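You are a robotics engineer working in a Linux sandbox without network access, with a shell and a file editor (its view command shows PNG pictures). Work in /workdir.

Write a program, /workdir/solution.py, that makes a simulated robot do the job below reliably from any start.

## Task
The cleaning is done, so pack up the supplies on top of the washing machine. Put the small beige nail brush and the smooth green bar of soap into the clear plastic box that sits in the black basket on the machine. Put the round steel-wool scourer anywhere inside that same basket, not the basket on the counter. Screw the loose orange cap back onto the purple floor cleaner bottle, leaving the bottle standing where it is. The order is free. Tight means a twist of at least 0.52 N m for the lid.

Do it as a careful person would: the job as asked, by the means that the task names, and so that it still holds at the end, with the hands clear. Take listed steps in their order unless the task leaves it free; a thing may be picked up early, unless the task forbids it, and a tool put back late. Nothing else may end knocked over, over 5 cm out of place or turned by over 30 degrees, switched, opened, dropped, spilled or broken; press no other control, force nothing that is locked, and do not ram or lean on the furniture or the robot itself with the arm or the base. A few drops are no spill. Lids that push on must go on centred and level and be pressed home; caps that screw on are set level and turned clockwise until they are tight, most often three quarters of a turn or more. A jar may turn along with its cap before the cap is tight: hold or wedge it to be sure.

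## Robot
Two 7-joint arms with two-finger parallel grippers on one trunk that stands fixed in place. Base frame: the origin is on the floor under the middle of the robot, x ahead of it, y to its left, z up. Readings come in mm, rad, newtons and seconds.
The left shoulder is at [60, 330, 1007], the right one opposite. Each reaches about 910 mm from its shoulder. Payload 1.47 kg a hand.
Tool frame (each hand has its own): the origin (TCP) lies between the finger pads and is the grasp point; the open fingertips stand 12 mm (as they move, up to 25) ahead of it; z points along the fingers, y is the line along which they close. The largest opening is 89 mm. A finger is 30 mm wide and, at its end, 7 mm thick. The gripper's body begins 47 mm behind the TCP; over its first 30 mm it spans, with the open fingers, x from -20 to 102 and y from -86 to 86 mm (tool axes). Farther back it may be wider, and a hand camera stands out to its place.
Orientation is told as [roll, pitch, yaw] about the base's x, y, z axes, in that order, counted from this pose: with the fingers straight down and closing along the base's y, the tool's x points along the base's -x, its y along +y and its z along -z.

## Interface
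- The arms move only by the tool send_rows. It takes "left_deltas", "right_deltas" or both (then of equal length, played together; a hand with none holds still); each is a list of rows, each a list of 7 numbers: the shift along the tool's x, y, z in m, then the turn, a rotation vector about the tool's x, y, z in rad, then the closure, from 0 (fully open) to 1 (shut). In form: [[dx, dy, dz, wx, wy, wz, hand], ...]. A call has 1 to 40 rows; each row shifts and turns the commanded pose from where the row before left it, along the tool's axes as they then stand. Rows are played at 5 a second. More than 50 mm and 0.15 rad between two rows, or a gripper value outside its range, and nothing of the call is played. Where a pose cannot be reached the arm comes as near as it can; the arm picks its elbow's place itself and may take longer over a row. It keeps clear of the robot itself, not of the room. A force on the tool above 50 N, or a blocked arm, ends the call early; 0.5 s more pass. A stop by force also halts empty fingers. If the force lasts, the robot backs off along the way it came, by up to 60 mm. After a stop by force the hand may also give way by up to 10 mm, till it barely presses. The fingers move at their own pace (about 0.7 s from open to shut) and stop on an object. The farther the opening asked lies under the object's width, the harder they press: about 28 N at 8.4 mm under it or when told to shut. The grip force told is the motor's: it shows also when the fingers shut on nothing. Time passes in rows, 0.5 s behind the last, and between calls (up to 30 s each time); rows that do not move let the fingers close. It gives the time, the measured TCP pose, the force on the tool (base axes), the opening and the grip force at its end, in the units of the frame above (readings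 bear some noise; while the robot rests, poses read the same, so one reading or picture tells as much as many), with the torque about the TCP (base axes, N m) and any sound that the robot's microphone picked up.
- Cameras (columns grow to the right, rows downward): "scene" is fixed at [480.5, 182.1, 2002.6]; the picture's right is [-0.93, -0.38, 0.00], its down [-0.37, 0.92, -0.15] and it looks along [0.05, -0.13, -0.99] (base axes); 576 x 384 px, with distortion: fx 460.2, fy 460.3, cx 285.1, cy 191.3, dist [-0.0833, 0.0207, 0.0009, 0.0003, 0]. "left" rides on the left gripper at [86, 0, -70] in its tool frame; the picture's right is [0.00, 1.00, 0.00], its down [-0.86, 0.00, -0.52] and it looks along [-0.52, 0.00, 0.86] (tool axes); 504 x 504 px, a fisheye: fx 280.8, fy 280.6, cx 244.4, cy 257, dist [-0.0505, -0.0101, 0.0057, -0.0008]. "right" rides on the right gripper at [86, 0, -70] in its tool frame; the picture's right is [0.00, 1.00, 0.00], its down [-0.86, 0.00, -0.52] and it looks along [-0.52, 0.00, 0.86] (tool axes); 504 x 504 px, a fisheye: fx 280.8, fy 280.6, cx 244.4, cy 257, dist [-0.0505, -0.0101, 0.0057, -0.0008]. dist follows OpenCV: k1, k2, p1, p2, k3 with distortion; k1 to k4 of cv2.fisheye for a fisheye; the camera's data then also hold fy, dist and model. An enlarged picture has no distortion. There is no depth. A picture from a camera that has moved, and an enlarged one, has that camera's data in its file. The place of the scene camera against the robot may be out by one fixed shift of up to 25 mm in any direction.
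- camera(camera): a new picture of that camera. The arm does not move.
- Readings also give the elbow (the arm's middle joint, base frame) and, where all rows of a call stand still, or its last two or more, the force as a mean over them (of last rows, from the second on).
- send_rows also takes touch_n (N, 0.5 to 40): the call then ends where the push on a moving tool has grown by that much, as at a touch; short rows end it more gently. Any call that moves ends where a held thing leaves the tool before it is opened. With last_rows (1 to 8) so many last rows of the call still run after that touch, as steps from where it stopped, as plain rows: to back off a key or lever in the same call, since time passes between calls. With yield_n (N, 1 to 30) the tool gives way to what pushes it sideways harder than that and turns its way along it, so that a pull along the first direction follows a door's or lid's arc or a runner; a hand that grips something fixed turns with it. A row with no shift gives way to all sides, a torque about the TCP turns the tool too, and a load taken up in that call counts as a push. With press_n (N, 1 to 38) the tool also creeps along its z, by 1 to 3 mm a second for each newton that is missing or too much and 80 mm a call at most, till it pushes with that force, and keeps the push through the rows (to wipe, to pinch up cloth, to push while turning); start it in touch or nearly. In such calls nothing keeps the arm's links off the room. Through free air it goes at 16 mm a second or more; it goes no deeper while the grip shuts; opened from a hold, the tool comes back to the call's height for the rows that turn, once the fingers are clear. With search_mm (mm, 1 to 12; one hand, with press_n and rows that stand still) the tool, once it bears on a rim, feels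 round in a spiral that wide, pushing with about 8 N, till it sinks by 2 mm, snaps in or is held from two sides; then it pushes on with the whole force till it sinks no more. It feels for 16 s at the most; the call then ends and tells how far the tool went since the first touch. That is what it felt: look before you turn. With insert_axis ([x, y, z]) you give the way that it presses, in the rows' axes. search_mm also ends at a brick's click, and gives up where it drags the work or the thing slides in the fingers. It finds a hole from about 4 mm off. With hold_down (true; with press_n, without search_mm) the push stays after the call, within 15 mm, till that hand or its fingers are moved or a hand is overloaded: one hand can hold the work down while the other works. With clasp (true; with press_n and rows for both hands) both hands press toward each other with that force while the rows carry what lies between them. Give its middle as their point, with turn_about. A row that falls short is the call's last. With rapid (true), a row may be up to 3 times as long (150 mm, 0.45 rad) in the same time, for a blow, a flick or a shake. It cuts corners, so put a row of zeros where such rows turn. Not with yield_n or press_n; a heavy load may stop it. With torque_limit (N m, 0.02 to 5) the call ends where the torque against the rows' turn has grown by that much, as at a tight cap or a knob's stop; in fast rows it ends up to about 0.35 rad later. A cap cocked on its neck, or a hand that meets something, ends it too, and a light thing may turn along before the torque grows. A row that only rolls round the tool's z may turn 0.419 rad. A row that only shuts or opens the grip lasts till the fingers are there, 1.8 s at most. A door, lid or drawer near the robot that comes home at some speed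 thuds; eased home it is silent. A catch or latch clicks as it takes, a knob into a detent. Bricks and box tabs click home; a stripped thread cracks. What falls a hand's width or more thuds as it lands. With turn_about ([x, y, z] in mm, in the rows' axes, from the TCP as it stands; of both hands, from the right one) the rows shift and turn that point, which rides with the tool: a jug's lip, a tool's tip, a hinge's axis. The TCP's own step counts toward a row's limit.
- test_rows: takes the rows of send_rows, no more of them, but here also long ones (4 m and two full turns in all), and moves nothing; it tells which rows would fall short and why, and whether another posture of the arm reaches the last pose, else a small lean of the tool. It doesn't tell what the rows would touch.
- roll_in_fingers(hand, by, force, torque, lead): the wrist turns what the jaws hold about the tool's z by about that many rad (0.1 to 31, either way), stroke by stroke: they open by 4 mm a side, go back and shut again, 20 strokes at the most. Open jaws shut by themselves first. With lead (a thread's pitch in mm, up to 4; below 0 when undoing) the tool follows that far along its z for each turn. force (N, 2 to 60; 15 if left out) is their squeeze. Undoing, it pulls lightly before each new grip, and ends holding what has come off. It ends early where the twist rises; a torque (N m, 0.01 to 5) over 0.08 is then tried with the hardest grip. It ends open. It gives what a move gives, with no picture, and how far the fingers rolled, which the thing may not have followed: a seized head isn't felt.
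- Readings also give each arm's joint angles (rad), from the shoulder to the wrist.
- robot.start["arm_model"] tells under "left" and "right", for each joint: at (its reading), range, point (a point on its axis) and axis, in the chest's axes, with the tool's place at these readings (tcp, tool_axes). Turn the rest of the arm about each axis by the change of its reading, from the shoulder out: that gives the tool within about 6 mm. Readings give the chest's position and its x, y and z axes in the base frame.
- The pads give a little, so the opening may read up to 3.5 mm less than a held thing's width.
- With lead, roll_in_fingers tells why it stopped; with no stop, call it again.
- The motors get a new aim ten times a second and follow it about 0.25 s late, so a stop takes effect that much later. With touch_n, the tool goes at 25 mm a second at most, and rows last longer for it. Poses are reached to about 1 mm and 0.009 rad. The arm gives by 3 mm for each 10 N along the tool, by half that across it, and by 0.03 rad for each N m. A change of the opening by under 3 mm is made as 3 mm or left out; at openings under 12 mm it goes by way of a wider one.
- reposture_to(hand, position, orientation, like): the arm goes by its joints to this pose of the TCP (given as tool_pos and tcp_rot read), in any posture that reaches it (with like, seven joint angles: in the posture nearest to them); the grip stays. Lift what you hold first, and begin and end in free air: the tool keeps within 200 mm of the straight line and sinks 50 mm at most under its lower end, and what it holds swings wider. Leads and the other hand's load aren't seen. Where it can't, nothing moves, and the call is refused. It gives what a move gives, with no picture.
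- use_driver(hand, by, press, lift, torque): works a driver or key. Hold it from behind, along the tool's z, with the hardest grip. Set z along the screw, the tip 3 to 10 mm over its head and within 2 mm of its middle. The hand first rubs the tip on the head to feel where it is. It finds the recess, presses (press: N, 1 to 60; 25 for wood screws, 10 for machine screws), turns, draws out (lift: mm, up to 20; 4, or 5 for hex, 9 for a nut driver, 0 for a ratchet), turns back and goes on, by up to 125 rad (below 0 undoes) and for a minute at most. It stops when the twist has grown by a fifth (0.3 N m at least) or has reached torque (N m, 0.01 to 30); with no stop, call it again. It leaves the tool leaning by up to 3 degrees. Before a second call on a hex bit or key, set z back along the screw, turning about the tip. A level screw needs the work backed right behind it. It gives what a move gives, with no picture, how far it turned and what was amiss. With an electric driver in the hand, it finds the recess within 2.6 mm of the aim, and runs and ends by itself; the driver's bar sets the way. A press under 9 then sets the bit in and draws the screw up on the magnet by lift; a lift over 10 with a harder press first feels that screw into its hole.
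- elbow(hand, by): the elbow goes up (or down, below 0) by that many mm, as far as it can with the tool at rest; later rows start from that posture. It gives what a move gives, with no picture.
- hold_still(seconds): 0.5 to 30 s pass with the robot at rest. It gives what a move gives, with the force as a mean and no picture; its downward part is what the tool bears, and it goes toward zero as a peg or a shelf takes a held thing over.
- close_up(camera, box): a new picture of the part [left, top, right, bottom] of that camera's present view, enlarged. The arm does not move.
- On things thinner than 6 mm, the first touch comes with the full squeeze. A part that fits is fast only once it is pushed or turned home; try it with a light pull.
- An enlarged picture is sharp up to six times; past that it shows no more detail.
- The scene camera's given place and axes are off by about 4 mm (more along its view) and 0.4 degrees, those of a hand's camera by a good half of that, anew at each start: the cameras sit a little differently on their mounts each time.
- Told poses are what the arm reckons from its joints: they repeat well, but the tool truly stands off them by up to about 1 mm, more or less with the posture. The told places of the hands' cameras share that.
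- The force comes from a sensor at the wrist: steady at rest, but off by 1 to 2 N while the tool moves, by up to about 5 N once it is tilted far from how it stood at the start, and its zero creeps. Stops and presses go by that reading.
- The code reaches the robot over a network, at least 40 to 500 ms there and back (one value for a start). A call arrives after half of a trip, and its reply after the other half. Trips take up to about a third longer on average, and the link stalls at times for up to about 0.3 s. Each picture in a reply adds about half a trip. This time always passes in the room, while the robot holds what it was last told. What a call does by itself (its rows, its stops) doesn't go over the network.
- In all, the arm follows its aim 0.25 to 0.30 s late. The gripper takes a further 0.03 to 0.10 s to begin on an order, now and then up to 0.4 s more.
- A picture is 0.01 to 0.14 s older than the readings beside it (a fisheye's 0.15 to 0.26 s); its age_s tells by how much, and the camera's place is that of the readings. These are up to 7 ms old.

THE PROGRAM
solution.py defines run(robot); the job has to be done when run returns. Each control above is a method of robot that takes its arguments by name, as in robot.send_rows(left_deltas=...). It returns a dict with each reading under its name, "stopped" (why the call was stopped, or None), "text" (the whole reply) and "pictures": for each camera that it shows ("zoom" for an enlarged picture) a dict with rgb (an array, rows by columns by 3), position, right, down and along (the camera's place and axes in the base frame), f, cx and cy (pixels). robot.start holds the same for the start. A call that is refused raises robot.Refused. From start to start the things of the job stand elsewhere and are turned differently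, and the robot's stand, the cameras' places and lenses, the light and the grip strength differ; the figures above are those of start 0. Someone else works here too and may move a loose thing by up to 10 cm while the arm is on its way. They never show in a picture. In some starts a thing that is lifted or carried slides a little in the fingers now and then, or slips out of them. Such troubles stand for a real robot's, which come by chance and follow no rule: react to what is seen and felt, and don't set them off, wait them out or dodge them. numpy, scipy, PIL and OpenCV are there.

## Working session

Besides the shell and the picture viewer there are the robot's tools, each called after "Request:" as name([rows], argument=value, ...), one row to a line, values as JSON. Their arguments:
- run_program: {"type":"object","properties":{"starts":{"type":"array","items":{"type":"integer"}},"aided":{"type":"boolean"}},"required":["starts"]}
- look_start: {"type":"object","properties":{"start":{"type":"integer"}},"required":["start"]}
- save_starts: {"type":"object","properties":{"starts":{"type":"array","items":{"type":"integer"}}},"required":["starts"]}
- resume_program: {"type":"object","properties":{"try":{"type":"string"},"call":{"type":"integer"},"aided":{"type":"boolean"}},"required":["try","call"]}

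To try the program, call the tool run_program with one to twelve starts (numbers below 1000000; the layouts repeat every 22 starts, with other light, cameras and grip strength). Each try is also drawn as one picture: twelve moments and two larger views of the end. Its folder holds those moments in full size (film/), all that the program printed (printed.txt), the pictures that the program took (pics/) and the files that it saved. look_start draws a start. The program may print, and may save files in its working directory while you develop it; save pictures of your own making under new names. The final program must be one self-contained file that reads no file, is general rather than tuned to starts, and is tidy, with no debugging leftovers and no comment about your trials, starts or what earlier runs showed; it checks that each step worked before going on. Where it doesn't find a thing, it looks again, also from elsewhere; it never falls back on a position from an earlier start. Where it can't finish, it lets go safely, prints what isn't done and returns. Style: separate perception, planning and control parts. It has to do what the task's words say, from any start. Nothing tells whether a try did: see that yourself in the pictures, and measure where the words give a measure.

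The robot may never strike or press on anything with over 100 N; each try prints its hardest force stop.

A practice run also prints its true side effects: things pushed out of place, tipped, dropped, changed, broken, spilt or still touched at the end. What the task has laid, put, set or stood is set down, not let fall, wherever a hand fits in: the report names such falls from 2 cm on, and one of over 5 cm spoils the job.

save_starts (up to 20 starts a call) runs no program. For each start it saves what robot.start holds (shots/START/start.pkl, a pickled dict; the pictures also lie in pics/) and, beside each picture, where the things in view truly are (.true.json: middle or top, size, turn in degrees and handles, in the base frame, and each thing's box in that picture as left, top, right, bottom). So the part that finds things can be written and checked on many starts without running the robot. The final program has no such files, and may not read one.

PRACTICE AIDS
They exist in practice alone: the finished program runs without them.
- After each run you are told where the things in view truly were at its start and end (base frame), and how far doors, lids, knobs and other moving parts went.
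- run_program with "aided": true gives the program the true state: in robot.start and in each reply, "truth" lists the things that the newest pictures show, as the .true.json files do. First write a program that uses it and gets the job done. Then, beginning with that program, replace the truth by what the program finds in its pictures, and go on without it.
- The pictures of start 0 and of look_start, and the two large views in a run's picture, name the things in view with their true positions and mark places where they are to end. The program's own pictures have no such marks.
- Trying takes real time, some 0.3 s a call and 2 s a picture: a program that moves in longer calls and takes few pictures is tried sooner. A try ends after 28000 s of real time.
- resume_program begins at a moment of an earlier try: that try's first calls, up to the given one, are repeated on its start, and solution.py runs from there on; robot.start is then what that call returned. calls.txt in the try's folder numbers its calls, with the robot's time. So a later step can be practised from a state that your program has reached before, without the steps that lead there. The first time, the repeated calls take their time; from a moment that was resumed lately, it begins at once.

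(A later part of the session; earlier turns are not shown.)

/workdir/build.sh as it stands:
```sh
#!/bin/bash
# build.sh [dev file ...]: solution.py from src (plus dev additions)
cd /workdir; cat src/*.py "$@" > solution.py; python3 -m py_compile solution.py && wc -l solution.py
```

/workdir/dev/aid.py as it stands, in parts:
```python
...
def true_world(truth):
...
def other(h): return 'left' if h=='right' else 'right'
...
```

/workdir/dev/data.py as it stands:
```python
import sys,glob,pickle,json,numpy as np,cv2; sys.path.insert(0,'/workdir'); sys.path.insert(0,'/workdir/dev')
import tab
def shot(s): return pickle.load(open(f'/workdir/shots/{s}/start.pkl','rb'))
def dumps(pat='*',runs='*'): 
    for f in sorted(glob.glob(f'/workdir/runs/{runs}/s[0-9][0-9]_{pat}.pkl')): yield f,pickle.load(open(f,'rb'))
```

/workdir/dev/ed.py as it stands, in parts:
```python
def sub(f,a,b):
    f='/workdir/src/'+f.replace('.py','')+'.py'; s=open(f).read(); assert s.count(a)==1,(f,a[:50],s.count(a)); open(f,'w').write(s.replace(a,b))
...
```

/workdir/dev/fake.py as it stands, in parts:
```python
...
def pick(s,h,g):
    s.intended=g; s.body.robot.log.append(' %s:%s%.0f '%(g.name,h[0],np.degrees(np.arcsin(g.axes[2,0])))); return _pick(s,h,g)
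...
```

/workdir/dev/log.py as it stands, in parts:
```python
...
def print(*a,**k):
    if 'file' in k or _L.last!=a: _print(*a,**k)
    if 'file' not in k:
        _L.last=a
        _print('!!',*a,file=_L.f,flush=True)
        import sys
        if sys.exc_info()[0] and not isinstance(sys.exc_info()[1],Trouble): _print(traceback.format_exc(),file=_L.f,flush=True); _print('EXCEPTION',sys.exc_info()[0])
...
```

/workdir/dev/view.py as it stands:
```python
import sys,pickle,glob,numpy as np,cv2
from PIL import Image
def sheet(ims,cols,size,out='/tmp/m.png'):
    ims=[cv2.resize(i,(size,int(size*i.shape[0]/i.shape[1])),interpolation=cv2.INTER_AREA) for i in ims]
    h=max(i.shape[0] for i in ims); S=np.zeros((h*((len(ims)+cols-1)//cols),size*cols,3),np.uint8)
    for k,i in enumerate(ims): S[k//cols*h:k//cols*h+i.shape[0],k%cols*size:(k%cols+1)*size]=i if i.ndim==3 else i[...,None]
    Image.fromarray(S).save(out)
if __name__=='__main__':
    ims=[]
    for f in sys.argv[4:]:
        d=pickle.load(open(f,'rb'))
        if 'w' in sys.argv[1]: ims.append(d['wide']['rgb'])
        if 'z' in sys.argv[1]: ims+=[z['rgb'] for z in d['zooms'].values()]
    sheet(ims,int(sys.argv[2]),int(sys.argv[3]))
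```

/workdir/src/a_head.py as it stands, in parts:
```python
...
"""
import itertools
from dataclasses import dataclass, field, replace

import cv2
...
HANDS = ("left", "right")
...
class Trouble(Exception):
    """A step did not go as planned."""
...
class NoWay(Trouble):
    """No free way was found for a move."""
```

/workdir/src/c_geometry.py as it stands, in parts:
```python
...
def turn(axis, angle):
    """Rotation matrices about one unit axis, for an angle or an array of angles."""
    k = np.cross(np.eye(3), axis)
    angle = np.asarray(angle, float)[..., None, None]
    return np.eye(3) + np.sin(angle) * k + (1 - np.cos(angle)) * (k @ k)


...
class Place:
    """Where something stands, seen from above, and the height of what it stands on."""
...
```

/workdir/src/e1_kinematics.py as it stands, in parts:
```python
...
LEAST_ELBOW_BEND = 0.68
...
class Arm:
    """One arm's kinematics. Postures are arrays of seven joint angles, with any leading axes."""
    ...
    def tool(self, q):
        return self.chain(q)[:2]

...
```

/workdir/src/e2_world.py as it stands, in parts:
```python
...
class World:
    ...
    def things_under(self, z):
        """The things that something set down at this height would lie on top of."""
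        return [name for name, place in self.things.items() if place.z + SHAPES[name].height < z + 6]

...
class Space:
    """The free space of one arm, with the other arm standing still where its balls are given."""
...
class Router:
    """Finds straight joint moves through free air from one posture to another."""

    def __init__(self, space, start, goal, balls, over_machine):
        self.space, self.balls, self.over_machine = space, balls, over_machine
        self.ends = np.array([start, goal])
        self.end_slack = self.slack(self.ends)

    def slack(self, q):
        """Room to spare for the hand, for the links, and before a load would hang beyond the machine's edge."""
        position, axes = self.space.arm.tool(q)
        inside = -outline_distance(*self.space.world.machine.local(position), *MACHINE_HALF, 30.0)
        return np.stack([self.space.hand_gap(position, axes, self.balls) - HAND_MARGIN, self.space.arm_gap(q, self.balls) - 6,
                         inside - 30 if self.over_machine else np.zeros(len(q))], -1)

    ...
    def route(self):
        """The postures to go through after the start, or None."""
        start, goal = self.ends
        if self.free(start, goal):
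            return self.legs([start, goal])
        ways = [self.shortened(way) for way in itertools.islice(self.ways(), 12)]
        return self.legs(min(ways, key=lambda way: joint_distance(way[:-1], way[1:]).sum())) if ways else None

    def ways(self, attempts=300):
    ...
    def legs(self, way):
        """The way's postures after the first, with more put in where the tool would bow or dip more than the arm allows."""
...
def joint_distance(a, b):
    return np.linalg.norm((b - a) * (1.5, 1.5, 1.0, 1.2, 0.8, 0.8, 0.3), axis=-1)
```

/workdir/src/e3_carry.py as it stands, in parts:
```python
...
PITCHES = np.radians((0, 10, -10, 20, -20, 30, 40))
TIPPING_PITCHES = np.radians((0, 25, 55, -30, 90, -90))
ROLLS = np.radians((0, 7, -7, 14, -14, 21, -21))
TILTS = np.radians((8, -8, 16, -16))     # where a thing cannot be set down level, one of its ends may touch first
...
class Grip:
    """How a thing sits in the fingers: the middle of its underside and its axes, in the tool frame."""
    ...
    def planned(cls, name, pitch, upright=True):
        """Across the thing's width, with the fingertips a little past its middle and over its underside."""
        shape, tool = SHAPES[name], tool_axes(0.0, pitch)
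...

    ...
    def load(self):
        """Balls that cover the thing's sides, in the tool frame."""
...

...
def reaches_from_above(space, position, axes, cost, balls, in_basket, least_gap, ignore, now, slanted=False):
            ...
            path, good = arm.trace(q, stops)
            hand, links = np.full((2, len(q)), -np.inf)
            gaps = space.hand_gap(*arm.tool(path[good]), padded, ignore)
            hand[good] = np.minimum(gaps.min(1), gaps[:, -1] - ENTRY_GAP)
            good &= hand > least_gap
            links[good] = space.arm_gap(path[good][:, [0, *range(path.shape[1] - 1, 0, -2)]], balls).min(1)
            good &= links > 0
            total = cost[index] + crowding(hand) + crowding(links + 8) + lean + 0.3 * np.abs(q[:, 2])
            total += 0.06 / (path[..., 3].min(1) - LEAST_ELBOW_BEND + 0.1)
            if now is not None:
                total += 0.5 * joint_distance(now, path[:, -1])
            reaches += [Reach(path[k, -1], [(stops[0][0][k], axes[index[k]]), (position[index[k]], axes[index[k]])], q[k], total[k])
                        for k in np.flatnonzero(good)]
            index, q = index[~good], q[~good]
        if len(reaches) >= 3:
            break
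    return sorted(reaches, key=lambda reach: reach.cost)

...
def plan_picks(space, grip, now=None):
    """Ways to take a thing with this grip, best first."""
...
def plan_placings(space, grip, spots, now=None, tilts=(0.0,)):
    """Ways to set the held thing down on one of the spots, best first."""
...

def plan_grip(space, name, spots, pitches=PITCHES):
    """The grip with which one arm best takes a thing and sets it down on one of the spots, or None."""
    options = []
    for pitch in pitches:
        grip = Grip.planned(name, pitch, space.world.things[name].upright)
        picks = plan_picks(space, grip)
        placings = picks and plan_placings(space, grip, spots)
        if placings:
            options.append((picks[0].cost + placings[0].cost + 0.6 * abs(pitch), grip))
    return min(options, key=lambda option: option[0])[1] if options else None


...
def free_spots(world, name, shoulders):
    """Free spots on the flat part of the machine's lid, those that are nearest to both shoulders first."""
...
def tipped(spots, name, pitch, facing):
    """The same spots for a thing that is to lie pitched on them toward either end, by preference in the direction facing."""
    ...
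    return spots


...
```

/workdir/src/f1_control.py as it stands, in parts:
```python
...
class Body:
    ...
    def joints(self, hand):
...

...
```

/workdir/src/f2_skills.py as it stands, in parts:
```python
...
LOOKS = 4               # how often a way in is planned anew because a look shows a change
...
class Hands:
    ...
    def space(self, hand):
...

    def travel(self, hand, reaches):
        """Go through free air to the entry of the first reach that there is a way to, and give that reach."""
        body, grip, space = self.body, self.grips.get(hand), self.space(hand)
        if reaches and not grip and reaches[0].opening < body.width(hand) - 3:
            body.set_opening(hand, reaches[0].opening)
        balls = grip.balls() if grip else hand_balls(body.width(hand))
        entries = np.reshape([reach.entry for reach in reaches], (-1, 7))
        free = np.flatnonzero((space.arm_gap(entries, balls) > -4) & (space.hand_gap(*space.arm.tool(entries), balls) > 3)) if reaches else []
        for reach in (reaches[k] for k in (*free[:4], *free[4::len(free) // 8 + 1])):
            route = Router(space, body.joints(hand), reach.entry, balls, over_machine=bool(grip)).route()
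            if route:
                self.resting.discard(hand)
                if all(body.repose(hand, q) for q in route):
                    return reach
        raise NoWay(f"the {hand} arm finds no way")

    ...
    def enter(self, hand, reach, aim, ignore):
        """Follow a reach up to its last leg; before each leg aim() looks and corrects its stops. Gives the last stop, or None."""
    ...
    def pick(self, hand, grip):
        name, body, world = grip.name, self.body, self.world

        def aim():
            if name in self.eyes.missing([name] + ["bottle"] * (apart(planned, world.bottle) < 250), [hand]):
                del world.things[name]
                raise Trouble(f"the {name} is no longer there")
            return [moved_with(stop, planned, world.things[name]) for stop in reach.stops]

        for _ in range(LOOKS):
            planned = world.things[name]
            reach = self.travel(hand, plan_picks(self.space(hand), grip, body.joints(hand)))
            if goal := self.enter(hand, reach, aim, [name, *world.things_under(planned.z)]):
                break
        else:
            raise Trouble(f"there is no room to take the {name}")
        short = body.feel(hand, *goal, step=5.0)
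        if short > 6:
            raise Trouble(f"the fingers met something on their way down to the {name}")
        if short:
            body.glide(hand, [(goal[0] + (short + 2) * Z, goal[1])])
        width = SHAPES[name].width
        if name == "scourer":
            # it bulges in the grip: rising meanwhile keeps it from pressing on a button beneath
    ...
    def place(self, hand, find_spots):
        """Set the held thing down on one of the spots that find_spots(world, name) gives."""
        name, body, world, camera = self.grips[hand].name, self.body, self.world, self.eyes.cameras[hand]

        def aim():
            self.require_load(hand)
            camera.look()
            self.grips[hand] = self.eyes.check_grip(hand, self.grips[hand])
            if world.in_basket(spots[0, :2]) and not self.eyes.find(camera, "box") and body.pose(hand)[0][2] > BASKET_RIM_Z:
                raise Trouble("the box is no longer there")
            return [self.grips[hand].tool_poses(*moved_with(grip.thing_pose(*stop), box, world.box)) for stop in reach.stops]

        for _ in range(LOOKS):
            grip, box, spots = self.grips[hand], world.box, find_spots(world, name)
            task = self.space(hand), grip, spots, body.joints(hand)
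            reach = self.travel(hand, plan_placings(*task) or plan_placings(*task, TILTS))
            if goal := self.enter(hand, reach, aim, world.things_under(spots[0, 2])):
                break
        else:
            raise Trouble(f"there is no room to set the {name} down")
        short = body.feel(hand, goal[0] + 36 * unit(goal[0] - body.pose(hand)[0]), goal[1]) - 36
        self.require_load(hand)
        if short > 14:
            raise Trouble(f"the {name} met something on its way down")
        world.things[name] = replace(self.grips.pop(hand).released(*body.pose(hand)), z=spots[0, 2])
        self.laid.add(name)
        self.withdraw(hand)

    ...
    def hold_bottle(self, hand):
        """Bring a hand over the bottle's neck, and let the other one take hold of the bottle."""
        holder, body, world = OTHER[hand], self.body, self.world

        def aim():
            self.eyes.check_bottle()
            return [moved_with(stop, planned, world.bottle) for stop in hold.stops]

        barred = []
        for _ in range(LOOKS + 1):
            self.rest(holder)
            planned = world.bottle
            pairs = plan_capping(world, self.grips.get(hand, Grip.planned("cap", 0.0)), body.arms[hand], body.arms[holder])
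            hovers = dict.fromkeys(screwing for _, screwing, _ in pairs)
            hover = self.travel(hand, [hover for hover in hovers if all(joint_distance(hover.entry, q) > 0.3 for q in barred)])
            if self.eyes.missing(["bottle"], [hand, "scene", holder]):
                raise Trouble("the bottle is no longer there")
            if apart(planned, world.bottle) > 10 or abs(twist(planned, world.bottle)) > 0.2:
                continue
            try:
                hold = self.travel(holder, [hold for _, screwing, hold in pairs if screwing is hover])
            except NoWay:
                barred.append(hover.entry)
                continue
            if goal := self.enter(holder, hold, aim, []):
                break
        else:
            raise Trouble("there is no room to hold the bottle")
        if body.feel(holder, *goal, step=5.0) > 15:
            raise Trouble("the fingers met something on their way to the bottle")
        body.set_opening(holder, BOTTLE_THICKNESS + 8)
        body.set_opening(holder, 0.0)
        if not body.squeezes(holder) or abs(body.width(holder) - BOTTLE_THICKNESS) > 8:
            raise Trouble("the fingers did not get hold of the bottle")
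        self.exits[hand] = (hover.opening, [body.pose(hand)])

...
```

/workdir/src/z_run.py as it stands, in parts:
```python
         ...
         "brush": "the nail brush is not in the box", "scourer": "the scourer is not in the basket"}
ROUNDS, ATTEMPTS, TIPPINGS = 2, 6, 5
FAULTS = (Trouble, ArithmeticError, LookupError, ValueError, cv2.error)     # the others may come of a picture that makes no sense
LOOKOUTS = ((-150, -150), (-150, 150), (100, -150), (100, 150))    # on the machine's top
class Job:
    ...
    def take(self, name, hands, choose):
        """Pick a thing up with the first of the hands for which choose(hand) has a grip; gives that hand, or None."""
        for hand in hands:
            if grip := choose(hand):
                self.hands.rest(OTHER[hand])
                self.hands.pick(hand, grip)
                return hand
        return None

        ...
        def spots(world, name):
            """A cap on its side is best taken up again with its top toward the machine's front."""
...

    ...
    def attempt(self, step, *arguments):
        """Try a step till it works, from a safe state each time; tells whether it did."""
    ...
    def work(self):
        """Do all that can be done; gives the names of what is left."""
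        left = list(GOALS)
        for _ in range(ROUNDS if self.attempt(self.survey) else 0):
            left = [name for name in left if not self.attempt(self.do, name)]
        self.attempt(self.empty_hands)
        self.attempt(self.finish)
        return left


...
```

```bash
cd /workdir && cat dev/lib.py | head -50; sed -n 60,100p dev/fake.py; grep -nE "^SET_A|^PICK|^PLACE|3 views|MOVED|touch_n" runs/030_start171/log.txt | sed -n 1,60p | cut -c1-140
```

```text
import glob,os,sys
sys.path.insert(0,'/workdir/dev'); os.chdir('/workdir')
from data import shot,dumps,tab,pickle,json
from view import sheet
for _f in sorted(glob.glob('/workdir/src/*.py'))+['/workdir/dev/aid.py']:
    exec(compile(open(_f).read(),_f,'exec'))
import time
_T={}
def tints(s):
    if s not in _T:
        st=shot(s); m=true_world(list(tab.truth(s).values())).machine
        _T[s]={c:colour_cast(View(st['pictures'][c]),locate_machine(View(st['pictures'][c]),m,50,[0],4.)[1]) for c in ('scene','left','right')}
    return _T[s]
def run_tints(run):
    if run not in _T:
        d=next(dumps('scene',run))[1]; m=Place(**d['machine']); t={}
        for c in ('scene','left','right'):
            f=f'/workdir/runs/{run}/pics/000_{c}'
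            if not os.path.exists(f+'.png'): f=None
            t[c]=f
        s=int(run.split('start')[1]); _T[run]=tints(s)
    return _T[run]
    s.intended=g; s.body.robot.log.append(' %s:%s%.0f '%(g.name,h[0],np.degrees(np.arcsin(g.axes[2,0])))); return _pick(s,h,g)
Hands.pick=pick
if __name__=='__main__':
    for n in map(int,sys.argv[1:]):
        f=Fake(n); t=time.time(); JOB=Job(f); left=JOB.work(); print('=====',n,'LEFT',left,'cpu %.0f calls %d'%(time.time()-t,f.t),''.join(f.log),flush=True)
17:PICK left cap 20
28:  #22 t24 send_r l {'touch_n': 3} [450.   55.3 882.8] w 66.6 0.2 F [-0.4, 0.4, 0.0] -0.02 
53:    fit_tumbled cap 3 views #48 share 0.77 pitch 0 roll 180 yaw 76 z 850 err [-1. -1.  0.] tilt 180 true 180 
55:SET_ASIDE cap 1.5707963267948966
58:PICK right cap -55
68:  #58 t76 send_r r {'touch_n': 3} [ 647.8 -110.4  879.9] w 66.6 0.1 F [0.2, -0.3, -0.4] 0.04 
71:PLACE right 
78:  #67 t96 send_r r {'touch_n': 3} [612.5 -61.5 883.6] w 39.4 27.9 F [0.1, -0.4, 0.4] -0.04 stopped in row 19 (right hand): TOUCH
88:    fit_tumbled cap 3 views #81 share 0.79 pitch 90 roll 0 yaw 120 z 857 err [-2. -1. -1.] tilt 90 true 90 
90:SET_ASIDE cap 0.0
93:SET_ASIDE cap 1.5707963267948966
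96:PICK right cap -90
108:  #93 t128 send_r r {'touch_n': 3} [597.3 -44.2 888.8] w 66.6 0.0 F [0.3, -0.1, 0.2] 0.01 
111:PLACE right 
117:  #101 t144 send_r r {'touch_n': 3} [597.3 -95.8 889.7] w 39.4 27.8 F [0.1, -0.4, 0.1] 0.0 stopped in row 18 (right hand): TOUCH
125:    fit_tumbled cap 3 views #113 share 0.78 pitch 89 roll 0 yaw 179 z 858 err [-2. -2. -0.] tilt 89 true 90 
127:SET_ASIDE cap 0.0
130:SET_ASIDE cap 1.5707963267948966
133:PICK right cap -90
142:  #122 t177 send_r r {'touch_n': 3} [595.9 -95.7 885.1] w 67.3 0.0 F [0.0, -0.5, 0.3] 0.0 
145:PLACE right 
151:  #130 t191 send_r r {'touch_n': 3} [597.3 -96.1 885.5] w 39.1 27.7 F [0.3, -0.7, 0.5] 0.0 stopped in row 19 (right hand): TOUCH
159:    fit_tumbled cap 3 views #142 share 0.77 pitch 88 roll 0 yaw 179 z 858 err [-2. -2. -0.] tilt 88 true 90 
161:SET_ASIDE cap 0.0
164:SET_ASIDE cap 1.5707963267948966
167:PICK right cap -90
176:  #151 t223 send_r r {'touch_n': 3} [598.2 -94.8 887.2] w 66.6 0.0 F [0.0, -0.7, 0.2] 0.0 
179:PLACE right 
185:  #159 t238 send_r r {'touch_n': 3} [597.7 -96.4 887.8] w 39.1 27.6 F [0.6, -0.6, 0.7] 0.0 stopped in row 19 (right hand): TOUCH
193:    fit_tumbled cap 3 views #171 share 0.74 pitch 88 roll 0 yaw 179 z 858 err [-2. -2. -0.] tilt 88 true 90 
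195:SET_ASIDE cap 0.0
198:SET_ASIDE cap 1.5707963267948966
201:PICK right cap -90
210:  #180 t270 send_r r {'touch_n': 3} [599.5 -98.7 887.2] w 66.6 0.1 F [-0.1, -0.8, 0.8] -0.01 
213:PLACE right 
219:  #188 t284 send_r r {'touch_n': 3} [597.7 -95.7 887.6] w 39.4 28.1 F [0.4, -0.3, 0.3] 0.0 stopped in row 18 (right hand): TOUCH
227:    fit_tumbled cap 3 views #200 share 0.77 pitch 88 roll 0 yaw -179 z 858 err [-3. -2. -0.] tilt 88 true 90 
242:    fit_tumbled cap 3 views #215 share 0.72 pitch 91 roll 0 yaw 0 z 858 err [-2. -2. -0.] tilt 91 true 90 
244:SET_ASIDE cap 0.0
247:SET_ASIDE cap 1.5707963267948966
250:PICK right cap -90
259:  #224 t328 send_r r {'touch_n': 3} [610.9 -97.9 885.2] w 66.3 0.0 F [0.2, -1.1, 0.3] 0.0 
262:PLACE right 
268:  #232 t346 send_r r {'touch_n': 3} [597.5 -96.8 885.7] w 39.1 27.8 F [0.6, -0.6, 1.0] 0.01 stopped in row 19 (right hand): TOUCH
276:    fit_tumbled cap 3 views #244 share 0.79 pitch 94 roll 0 yaw 0 z 858 err [-3. -2.  0.] tilt 94 true 90 
278:SET_ASIDE cap 0.0
281:SET_ASIDE cap 1.5707963267948966
284:PICK right cap -90
293:  #253 t376 send_r r {'touch_n': 3} [609.5 -97.9 886.3] w 66.6 0.1 F [0.2, -1.0, 0.8] 0.0 
296:PLACE right 
302:  #261 t393 send_r r {'touch_n': 3} [597.4 -95.7 887.6] w 39.1 27.7 F [-0.1, -1.0, 1.2] 0.01 stopped in row 18 (right hand): TOUCH
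310:    fit_tumbled cap 3 views #273 share 0.78 pitch 89 roll 0 yaw 179 z 858 err [-2. -2. -0.] tilt 89 true 90 
312:SET_ASIDE cap 0.0
315:SET_ASIDE cap 1.5707963267948966
318:PICK right cap -90
327:  #282 t425 send_r r {'touch_n': 3} [595.4 -93.3 885.7] w 67.3 0.1 F [0.4, -0.9, 0.3] 0.0 
330:PLACE right 
336:  #290 t438 send_r r {'touch_n': 3} [596.9 -96.1 885.8] w 39.1 28.0 F [0.7, -0.7, 0.8] 0.0 stopped in row 19 (right hand): TOUCH
344:    fit_tumbled cap 3 views #302 share 0.77 pitch 89 roll 0 yaw 180 z 858 err [-2. -2. -0.] tilt 89 true 90 
346:SET_ASIDE cap 0.0
```

```bash
cd /workdir && cat > dev/d40.py <<'E'
from lib import *
run,call=sys.argv[1],int(sys.argv[2])
pics=pickle.load(open(f'runs/{run}/meta.pkl','rb')); T={}
for p in pics:
    if p['n']>call: break
    for t in p['truth'] or []: T[t['name']]=t
    st=p['st']
W=true_world(list(T.values())); start=shot(0); arms={h:Arm(start,h) for h in HANDS}
c=T['lid']['centre']; print(T['lid'], W.things.keys(), W.bottle, W.machine)
W.things['cap']=Place(c[0],c[1],np.radians(float(sys.argv[3])),857,np.pi/2,0)
sp=tipped(free_spots(W,'cap',[a.shoulder for a in arms.values()]),'cap',0.0,0)
print(len(sp),sp[:3])
for h in HANDS:
    S=Space(W,arms[h])
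    for pitch in (-35,-30,-25,25,45,55,60,65):
        g=Grip.planned('cap',np.radians(pitch),False); a=plan_picks(S,g); b=plan_placings(S,g,sp)
        print(h,pitch,len(a),len(b))
E
cd dev && OMP_NUM_THREADS=1 python3 d40.py 030_start171 113 179
```

```text
{'name': 'lid', 'centre': [602.0, -97.0, 870.0], 'size': [40.0, 40.0, 24.0], 'yaw': 89.0, 'tilt': 90, 'foot_top_z': [842.0, 898.0]} dict_keys(['soap', 'brush', 'cap', 'scourer']) Place(x=451.0, y=159.0, yaw=np.float64(2.0943951023931953), z=850.0, pitch=0.0, roll=0.0) Place(x=675.0, y=22.0, yaw=np.float64(0.0), z=850.0, pitch=0.0, roll=0.0)
60 [[605.   -68.   850.     2.09   5.62   0.  ]
 [605.   -68.   850.     2.62   5.62   0.  ]
 [605.   -68.   850.     1.57   5.62   0.  ]]
left -35 0 34
left -30 0 37
left -25 0 52
left 25 0 59
left 45 0 54
left 55 0 50
left 60 0 38
left 65 19 30
right -35 0 68
right -30 0 64
right -25 0 62
right 25 0 65
right 45 0 60
right 55 0 49
right 60 0 40
right 65 17 33
```

```bash
cd /workdir && f=runs/030_start181/log.txt; n=$(grep -n "#380 " $f | head -1 | cut -d: -f1); sed -n "$n,+22p" $f | cut -c1-170; cat > dev/d41.py <<'E'
from lib import *
run,call=sys.argv[1],int(sys.argv[2])
pics=pickle.load(open(f'runs/{run}/meta.pkl','rb')); T={}
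for p in pics:
    if p['n']>call: break
    for t in p['truth'] or []: T[t['name']]=t
W=true_world(list(T.values())); start=shot(0); arms={h:Arm(start,h) for h in HANDS}
c=T['nail brush']['centre']; print(T['nail brush'], W.things.keys(), W.bottle, W.machine); W.things.pop('cap',0)
W.things['brush']=Place(c[0],c[1],np.radians(T['nail brush']['yaw']),850,0,np.pi/2)
sp=free_spots(W,'brush',[a.shoulder for a in arms.values()])
for h in HANDS[1:]:
    S=Space(W,arms[h])
    for pitch in (-30,-20,0,20,30,40,50,60):
        g=Grip.planned('brush',np.radians(pitch),False); a=plan_picks(S,g); b=plan_placings(S,g,sp)
        print(h,pitch,len(a),len(b))
E
cd dev && OMP_NUM_THREADS=1 python3 d41.py 030_start181 400
```

```text
  #380 t472 repost l  [ 728.3  -80.6 1244.5] w 23.5 0.1 F [-1.4, 3.3, 0.7] -0.09 stopped (left hand): the held thing left the tool
!! Trouble: stopped (left hand): the held thing left the tool; the commanded pose is now the measured one
RECOVER
  #381 t474 hold_s r  [ 195.7 -563.6 1289.4] w 41.6 0.0 F [0.8, -0.4, 0.8] 0.0 
    find box by scene #382 (764 133 96) err (0 0 -1) tilt None z 858 
    find bottle by scene #383 (507 158 79) err (1 0 -3) tilt 0 z 974 
SEEK ['brush']
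    fit_tumbled brush 1 views #385 share 0.82 pitch 0 roll -180 yaw 42 z 850 err [ 1. -2.  0.] tilt 180 true 180 
    find brush by left #385 (852 -242 42) err (1 -2 1) tilt 180 z 867 
REST left
  #386 t476 repost l  [ 527.3  124.3 1164.7] w 23.5 0.0 F [-0.1, -0.1, 0.7] 0.01 
  #387 t478 repost l  [ 329.6  329.7 1289.4] w 23.5 0.1 F [0.1, -0.7, 0.2] 0.01 
REST right
    plan_grip brush left None 
    plan_grip brush right None 1.8s
SET_ASIDE brush
    plan_grip brush right None 1.9s
    plan_grip brush left None 
!! Trouble: neither hand can take the brush
RECOVER
  #388 t483 hold_s r  [ 195.7 -563.6 1289.4] w 42.0 0.0 F [0.3, -0.6, 0.3] 0.01 
    find box by scene #389 (764 133 96) err (0 0 -1) tilt None z 858 
    find bottle by scene #390 (507 158 79) err (1 0 -3) tilt 0 z 974 
{'name': 'nail brush', 'centre': [851.0, -240.0, 867.0], 'size': [95.0, 36.0, 34.0], 'yaw': -139.0, 'tilt': 180, 'foot_top_z': [850.0, 884.0]} dict_keys(['soap', 'brush', 'cap', 'scourer']) Place(x=506.0, y=158.0, yaw=np.float64(1.4311699866353502), z=850.0, pitch=0.0, roll=0.0) Place(x=718.5512142726998, y=-441.26181744027787, yaw=np.float64(-3.9968039870670147), z=850.0, pitch=0.0, roll=0.0)
right -30 0 0
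right -20 0 0
right 0 0 0
right 20 0 0
right 30 0 0
right 40 0 0
right 50 0 0
right 60 0 0
```

```bash
cd /workdir/dev && sed -i "s/^c=T\['nail brush'\]/W.machine=true_world(list(tab.truth(int(run.split('start')[1])%22).values())).machine\nc=T['nail brush']/; s/850,0,np.pi\/2)/850,0,np.pi)/" d41.py && OMP_NUM_THREADS=1 python3 d41.py 030_start181 400; cat ../src/e1_kinematics.py | sed -n 1,60p
```

```text
{'name': 'nail brush', 'centre': [851.0, -240.0, 867.0], 'size': [95.0, 36.0, 34.0], 'yaw': -139.0, 'tilt': 180, 'foot_top_z': [850.0, 884.0]} dict_keys(['soap', 'brush', 'cap', 'scourer']) Place(x=506.0, y=158.0, yaw=np.float64(1.4311699866353502), z=850.0, pitch=0.0, roll=0.0) Place(x=725.0, y=22.0, yaw=np.float64(0.0), z=850.0, pitch=0.0, roll=0.0)
right -30 0 50
right -20 0 61
right 0 0 72
right 20 0 55
right 30 0 39
right 40 0 35
right 50 0 35
right 60 0 23


# ======================================================================================
# Planning: the robot's body
# ======================================================================================

OPEN_WIDTH = 88.8
RELEASE_PLAY = 6.0      # how much wider than a thing the fingers open to let it go
JOINT_MARGIN = 0.12     # the arm swings its elbow about once a joint nears its stop
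LEAST_ELBOW_BEND = 0.68

# Balls that cover the right arm (the left is its mirror image): the number of joints that move
# the ball, its place from the shoulder with all joints at zero, and its radius.
ARM_BALLS = np.array([
    (0, 0, 0, -210, 63), (0, 0, 0, -130, 55), (1, 0, 0, -60, 50), (1, 0, 0, 0, 50), (1, 0, 45, 0, 50),
    (2, 0, 95, 0, 50), (2, 0, 95, 60, 44), (2, 0, 90, 120, 44), (2, 0, 45, 140, 46), (2, 0, 0, 165, 46),
    (3, 10, 0, 230, 46), (3, 52, 0, 293, 48), (3, 52, -40, 293, 48),
    (4, 52, -85, 293, 45), (4, 15, -88, 335, 40), (4, -20, -80, 385, 40), (4, -25, -40, 405, 40), (4, -25, 0, 425, 42),
    (5, -25, 0, 475, 42), (5, -25, -35, 500, 40), (5, -25, -75, 530, 34), (5, -25, -82, 580, 34), (5, -25, -68, 635, 44),
    (6, -25, -20, 635, 42), (6, -25, 20, 635, 44), (6, -62, 5, 635, 44), (6, -101, 0, 630, 42), (6, -101, 0, 680, 40)], float)

# Balls that cover the gripper's body, the box on its back and its camera, in the tool frame.
HAND_BALLS = np.array(
    [(0, y, -66, 21) for y in (-32, -11, 11, 32)] + [(0, y, -88, 30) for y in (-23, 0, 23)]
    + [(0, y, -116, 37) for y in (-14, 14)] + [(0, 0, z, 39) for z in (-145, -168, -190)]
    + [(-47, y, z, 10) for y in (-9, 9) for z in (-85, -104)]
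    + [(50, 0, -112, 8), (68, 0, -99, 9), (93, 0, -80, 20)], float)
CAMERA_IN_TOOL, CAMERA_SIGHT = np.array([86.0, 0.0, -70.0]), np.array([-0.52, 0.0, 0.86])


def tip_reach(width):
    """How far the fingertips stand ahead of the TCP at this opening; they swing on links."""
    return np.sqrt(57.7 ** 2 - (width / 2 - 8) ** 2) - 32.2


def hand_balls(width):
    """Balls that cover a gripper at this opening, in the tool frame; the fingers' come first."""
    behind = np.r_[2.5:40:6.0, 44:80:5.0]
    outward = np.interp(behind, (0, 7, 9, 40, 46, 60, 76), (7, 7, 13, 13, 17, 31, 45)) - 2.5
    fingers = [(x, side * (width / 2 + out), tip_reach(width) - back, 2.5)
               for back, out in zip(behind, outward) for x in (-12.5, 0, 12.5) for side in (-1, 1)]
    return np.vstack([fingers, HAND_BALLS])


class Arm:
    """One arm's kinematics. Postures are arrays of seven joint angles, with any leading axes."""

    def __init__(self, start, hand):
        model = start["arm_model"][hand]
        chest_axes, chest = np.array(start["chest axes"]), np.array(start["chest position"])
        self.hand, self.side = hand, 1.0 if hand == "right" else -1.0
        self.limits = np.array(model["range"]) + (JOINT_MARGIN, -JOINT_MARGIN)
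        self.limits[3, 0] = LEAST_ELBOW_BEND
        self.points = np.array(model["point"]) @ chest_axes + chest
        self.axes = unit(np.array(model["axis"]) @ chest_axes)
        self.tcp = np.array(model["tcp"]) @ chest_axes + chest
        self.tool_frame = Rotation.from_matrix((np.array(model["tool_axes"]) @ chest_axes).T).as_matrix()
        self.tcp, self.tool_frame, self.points, self.axes = self.chain(-np.array(model["at"]))
        self.shoulder = self.points[0]
        self.ball_link = ARM_BALLS[:, 0].astype(int)
```

```bash
cd /workdir/dev && cat ed.py && cat > /tmp/e.py <<'E'
import sys; sys.path.insert(0,'/workdir/dev')
from ed import *
E
sed -n 60,148p ../src/e1_kinematics.py
```

```text
def sub(f,a,b):
    f='/workdir/src/'+f.replace('.py','')+'.py'; s=open(f).read(); assert s.count(a)==1,(f,a[:50],s.count(a)); open(f,'w').write(s.replace(a,b))
def between(f,a,b,new):
    f='/workdir/src/'+f.replace('.py','')+'.py'; s=open(f).read(); i=s.index(a); j=s.index(b,i) if b else len(s); open(f,'w').write(s[:i]+new+s[j:])
        self.ball_link = ARM_BALLS[:, 0].astype(int)
        self.ball_home = self.shoulder + ARM_BALLS[:, 1:4] * (1, self.side, 1)

    def links(self, q):
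        """Rotation and shift of each link, from the fixed base out to the hand."""
        spin = [np.broadcast_to(np.eye(3), q.shape[:-1] + (3, 3))]
        shift = [np.zeros(q.shape[:-1] + (3,))]
        for joint in range(7):
            spin.append(spin[-1] @ turn(self.axes[joint], q[..., joint]))
            shift.append(shift[-1] + (spin[-2] - spin[-1]) @ self.points[joint])
        return np.stack(spin, -3), np.stack(shift, -2)

    def chain(self, q):
        """TCP, tool orientation, and a point on and the direction of each joint's axis."""
        spin, shift = self.links(q)
        points = np.einsum("...kij,kj->...ki", spin[..., :7, :, :], self.points) + shift[..., :7, :]
        axes = np.einsum("...kij,kj->...ki", spin[..., :7, :, :], self.axes)
        return spin[..., 7, :, :] @ self.tcp + shift[..., 7, :], spin[..., 7, :, :] @ self.tool_frame, points, axes

    def tool(self, q):
        return self.chain(q)[:2]

    def balls(self, q):
        """Centres of the balls that cover the arm up to its wrist."""
        spin, shift = self.links(q)
        return np.einsum("...kij,kj->...ki", spin[..., self.ball_link, :, :], self.ball_home) + shift[..., self.ball_link, :]

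    def cover(self, q, gripper):
        """Balls (centre, radius) that cover the arm in one posture, and the gripper's balls on it."""
        gripper = coarse(gripper)
        centres = np.vstack([self.balls(q), carried(gripper, *self.tool(q))])
        return np.column_stack([centres, np.r_[ARM_BALLS[:, 4], gripper[:, 3]]])

    def follow(self, q, position, axes, steps=4, hold_swivel=False):
        """Least joint motion from postures q (n, 7) to tool poses, as the arm itself follows rows."""
        q = q.copy()
        for step in range(steps + 1):
            tcp, frame, points, directions = self.chain(q)
            error = np.hstack([(position - tcp) / 300, rotation_between(frame, axes)])
            if step == steps:
                break
            jacobian = np.concatenate([np.cross(directions, tcp[:, None] - points) / 300, directions], 2)
            if hold_swivel:
                jacobian[:, 2] = 0
            gram = np.swapaxes(jacobian, 1, 2) @ jacobian + 1e-4 * np.eye(6)
            change = (jacobian @ np.linalg.solve(gram, error[..., None]))[..., 0]
            q += change / np.maximum(1, np.abs(change).max(1, keepdims=True) / 0.5)
        return q, np.abs(error).max(1) < 2e-3

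    def allowed(self, q):
        return np.all((q > self.limits[:, 0]) & (q < self.limits[:, 1]), -1)

    def postures(self, position, axes, swivels=(0.0, -0.4, 0.4), wrists=((0.0, 1.4),)):
        """Elbow-up postures that reach the given tool poses: (index of the pose, posture) as two arrays."""
        options = np.array([(swivel, *wrist) for swivel in swivels for wrist in wrists])
        index = np.repeat(np.arange(len(position)), len(options))
        options = np.tile(options, (len(position), 1))
        wrist = (position - 247 * axes[..., 2] - self.shoulder)[index]
        near = np.linalg.norm(wrist, axis=1) < 730
        index, options, wrist = index[near], options[near], wrist[near]
        if not len(index):
            return index, np.zeros((0, 7))
        q = np.zeros((len(index), 7))
        q[:, 0] = self.side * np.arctan2(wrist[:, 1], wrist[:, 0]) - 0.7 * options[:, 0]
        q[:, 1], q[:, 3] = 0.3, 1.4
        q[:, [2, 4, 5]] = options
        _, frame, _, directions = self.chain(q)
        wanted = axes[index][..., 0]
        q[:, 6] = np.arctan2((np.cross(frame[..., 0], wanted) * directions[:, 6]).sum(1), (frame[..., 0] * wanted).sum(1))
        q, reached = self.follow(q, position[index], axes[index], steps=14, hold_swivel=True)
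        q = wrap(q)
        good = reached & self.allowed(q)
        return index[good], q[good]

    def trace(self, q, stops, step=22.0):
        """Postures (n, samples, 7) along straight tool paths through stops, and which paths the arm can follow."""
        position, axes = self.tool(q)
        path, good = [q], np.ones(len(q), bool)
        for end, end_axes in stops:
            spin = rotation_between(axes, end_axes)
            count = int(np.ceil(max(np.linalg.norm(end - position, axis=-1).max() / step,
                                    np.linalg.norm(spin, axis=-1).max() / 0.15, 1)))
            for share in np.arange(1, count + 1) / count:
                q, reached = self.follow(q, position + share * (end - position),
                                         Rotation.from_rotvec(share * spin).as_matrix() @ axes, steps=3)
                good &= reached & self.allowed(q)
                path.append(q)
            position, axes = end, end_axes
        return np.stack(path, 1), good
```

```bash
cd /workdir/dev && cat > /tmp/e.py <<'E'
import sys; sys.path.insert(0,'/workdir/dev')
from ed import *
sub('a_head','import itertools\nfrom dataclasses','import itertools\nfrom contextlib import suppress\nfrom dataclasses')
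sub('e2_world','''    """Finds straight joint moves through free air from one posture to another."""

    def __init__(self, space, start, goal, balls, over_machine):
        self.space, self.balls, self.over_machine = space, balls, over_machine''','''    """Finds straight joint moves through free air from one posture to another. A load is carried low, and over the machine."""

    def __init__(self, space, start, goal, balls, loaded):
        self.space, self.balls, self.loaded = space, balls, loaded''')
sub('e2_world','inside - 30 if self.over_machine else','inside - 30 if self.loaded else')
sub('e2_world','''        return self.legs(min(ways, key=lambda way: joint_distance(way[:-1], way[1:]).sum())) if ways else None
''','''        return self.legs(min(ways, key=self.cost)) if ways else None

    def cost(self, way):
        heights = self.space.arm.tool(np.linspace(way[:-1], way[1:], 8))[0][..., 2]
        return joint_distance(way[:-1], way[1:]).sum() + self.loaded * heights.max() / 100
''')
sub('f2_skills','over_machine=bool(grip)','loaded=bool(grip)')
sub('e3_carry','np.radians((0, 25, 55, -30, 90, -90))','np.radians((0, 25, 55, 65, -30, 90, -90))')
sub('e3_carry','''            total += 0.06 / (path[..., 3].min(1) - LEAST_ELBOW_BEND + 0.1)
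''','''            total += 0.06 / (path[..., 3].min(1) - LEAST_ELBOW_BEND + 0.1) + 0.1 / (np.abs(path[..., 5]).min(1) + 0.05)
''')
sub('e3_carry','''def plan_grip(space''','''def untried_first(reaches, tried):
    """The reaches in their order, but with those last that start much like one that has been tried."""
    return sorted(reaches, key=lambda reach: any(joint_distance(reach.entry, other.entry) < 0.3 for other in tried))


def plan_grip(space''')
sub('f2_skills','''        for _ in range(LOOKS):
            planned = world.things[name]
            reach = self.travel(hand, plan_picks(self.space(hand), grip, body.joints(hand)))
            if goal := self.enter(hand, reach, aim, [name, *world.things_under(planned.z)]):
                break
        else:
            raise Trouble(f"there is no room to take the {name}")''','''        tried = []
        for _ in range(LOOKS):
            planned = world.things[name]
            reach = self.travel(hand, untried_first(plan_picks(self.space(hand), grip, body.joints(hand)), tried[1:]))
            if goal := self.enter(hand, reach, aim, [name, *world.things_under(planned.z)]):
                break
            tried.append(reach)
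        else:
            raise NoWay(f"there is no room to take the {name}")''')
sub('f2_skills','''        for _ in range(LOOKS):
            grip, box, spots''','''        tried = []
        for _ in range(LOOKS):
            grip, box, spots''')
sub('f2_skills','''            reach = self.travel(hand, plan_placings(*task) or plan_placings(*task, TILTS))
            if goal := self.enter(hand, reach, aim, world.things_under(spots[0, 2])):
                break
        else:
            raise Trouble(f"there is no room to set''','''            reach = self.travel(hand, untried_first(plan_placings(*task) or plan_placings(*task, TILTS), tried[1:]))
            if goal := self.enter(hand, reach, aim, world.things_under(spots[0, 2])):
                break
            tried.append(reach)
        else:
            raise NoWay(f"there is no room to set''')
sub('f2_skills','        barred = []\n','        tried = []\n')
sub('f2_skills','''            hovers = dict.fromkeys(screwing for _, screwing, _ in pairs)
            hover = self.travel(hand, [hover for hover in hovers if all(joint_distance(hover.entry, q) > 0.3 for q in barred)])
''','''            hover = self.travel(hand, untried_first(dict.fromkeys(screwing for _, screwing, _ in pairs), tried))
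''')
sub('f2_skills','barred.append(hover.entry)','tried.append(hover)')
sub('f2_skills','raise Trouble("there is no room to hold the bottle")','raise NoWay("there is no room to hold the bottle")')
sub('z_run','''        """Pick a thing up with the first of the hands for which choose(hand) has a grip; gives that hand, or None."""''','''        """Pick a thing up with the first of the hands that gets to it with the grip choose(hand); gives that hand, or None."""''')
sub('z_run','''                self.hands.pick(hand, grip)
                return hand
''','''                with suppress(NoWay):
                    self.hands.pick(hand, grip)
                    return hand
''')
sub('z_run','ROUNDS, ATTEMPTS, TIPPINGS = 2, 6, 5\n','''# Each step has a second turn. The scourer waits till the soap and the brush have had theirs, as it covers them.
TURNS = ("cap", "soap", "brush", "soap", "brush", "scourer", "cap", "scourer")
ATTEMPTS, TIPPINGS = 6, 5
''')
sub('z_run','''        for _ in range(ROUNDS if self.attempt(self.survey) else 0):
            left = [name for name in left if not self.attempt(self.do, name)]
''','''        if self.attempt(self.survey):
            for name in TURNS:
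                if name in left and self.attempt(self.do, name):
                    left.remove(name)
''')
E
python3 /tmp/e.py && grep -n "def take" -A12 ../src/z_run.py && grep -rn "over_machine\|ROUNDS" ../src ../dev/*.py | head; cd /workdir && ./build.sh && cd dev && (OMP_NUM_THREADS=1 python3 fake.py 0 1 2 3 4 5 6 7 8 9 10 > /tmp/f1.txt 2>&1 & OMP_NUM_THREADS=1 python3 fake.py 11 12 13 14 15 16 17 18 19 20 21 > /tmp/f2.txt 2>&1; wait; cat /tmp/f1.txt /tmp/f2.txt | grep -v "screwed on" | cut -c1-170)
```

```text
67:    def take(self, name, hands, choose):
68-        """Pick a thing up with the first of the hands that gets to it with the grip choose(hand); gives that hand, or None."""
69-        for hand in hands:
70-            if grip := choose(hand):
71-                self.hands.rest(OTHER[hand])
72-                with suppress(NoWay):
73-                    self.hands.pick(hand, grip)
74-                    return hand
75-        return None
76-
77-    def grip_for(self, name, find_spots, pitches=PITCHES):
78-        return lambda hand: plan_grip(Space(self.world, self.body.arms[hand]), name, find_spots(self.world, name), pitches)
79-
2258 solution.py
===== 0 LEFT [] cpu 19 calls 99 r cap:l20 lllrrrrrr soap:l0 lll brush:l-30 llll scourer:l0 lllll
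===== 1 LEFT [] cpu 16 calls 100 r cap:l10 lllrrrrrr soap:l-20 lll brush:l-20 lllll scourer:l-20 lllll
===== 2 LEFT [] cpu 20 calls 103 r cap:l20 lllrrrrr soap:l-20 llll brush:r-30 rrrrrrr scourer:l10 lllll
===== 3 LEFT [] cpu 15 calls 99 r cap:l10 lllrrrrrr soap:l-20 lll brush:l-20 llll scourer:l10 lllll
===== 4 LEFT [] cpu 16 calls 98 r cap:l20 lllrrrrr soap:l0 lll brush:l-30 llll scourer:l10 lllll
===== 5 LEFT [] cpu 22 calls 116 r cap:l20 lllrrrrrr soap:l-10 lllll brush:r0 rrrrr brush:l-20 lll scourer:l-10 lllll
===== 6 LEFT [] cpu 22 calls 115 r cap:l20 lllrrrrr soap:l-20 llll brush:r0 rrrrr brush:l-10 llll scourer:l-30 lllll
===== 7 LEFT [] cpu 12 calls 104 r cap:l10 lllrrrrrrrrrr soap:l0 lll brush:l-20 lllll scourer:l-10 lllll
===== 8 LEFT [] cpu 26 calls 118 r cap:l10 lllrrrrrrrr soap:l-10 llll brush:r10 rrrrr brush:l-10 llll scourer:l-10 lllll
===== 9 LEFT [] cpu 26 calls 118 r cap:l10 lllrrrrrrr soap:l-30 lllll brush:r0 rrrrr brush:l-30 llll scourer:l-30 lllll
===== 10 LEFT [] cpu 14 calls 99 r cap:l10 lllrrrrrr soap:l0 lll brush:l-30 llll scourer:l-10 lllll
===== 11 LEFT [] cpu 16 calls 100 r cap:l10 lllrrrrrr soap:l-30 llll brush:l-30 llll scourer:l-30 lllll
===== 12 LEFT [] cpu 25 calls 117 r cap:l20 lllrrrrrrr soap:l-10 llll brush:r0 rrrrr brush:l0 llll scourer:l-10 lllll
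===== 13 LEFT [] cpu 16 calls 99 r cap:l10 lllrrrrrr soap:l-10 lll brush:l-40 llll scourer:l-10 lllll
===== 14 LEFT [] cpu 15 calls 99 r cap:l10 lllrrrrrr soap:l0 lll brush:l-20 llll scourer:l0 lllll
===== 15 LEFT [] cpu 15 calls 100 r cap:l10 lllrrrrrrr soap:l-10 lll brush:l-20 llll scourer:l0 lllll
===== 16 LEFT [] cpu 22 calls 115 r cap:l10 lllrrrrrr soap:l-20 llll brush:r0 rrrrr brush:l-20 lll scourer:l10 lllll
===== 17 LEFT [] cpu 13 calls 102 r cap:l20 lllrrrrr soap:l-20 llll brush:r-30 rrrrrr scourer:l-30 lllll
===== 18 LEFT [] cpu 22 calls 117 r cap:l0 lllrrrrrrr soap:l-10 lllll brush:r0 rrrrr brush:l-20 lll scourer:l-20 lllll
===== 19 LEFT [] cpu 22 calls 117 r cap:l10 lllrrrrrr soap:l-20 llll brush:r0 rrrrr brush:l-10 lllll scourer:l-30 lllll
===== 20 LEFT [] cpu 21 calls 114 r cap:l10 lllrrrrr soap:l-20 llll brush:r0 rrrrr brush:l-20 lll scourer:l-20 lllll
===== 21 LEFT [] cpu 19 calls 100 l cap:r0 rrrrlllllll soap:r0 rr brush:r10 rrrr scourer:r-10 rrrrr
```

```bash
cd /workdir && cp solution.py keep/v031_untested.py && ./build.sh dev/log.py dev/drop.py
```

```text
2380 solution.py
```

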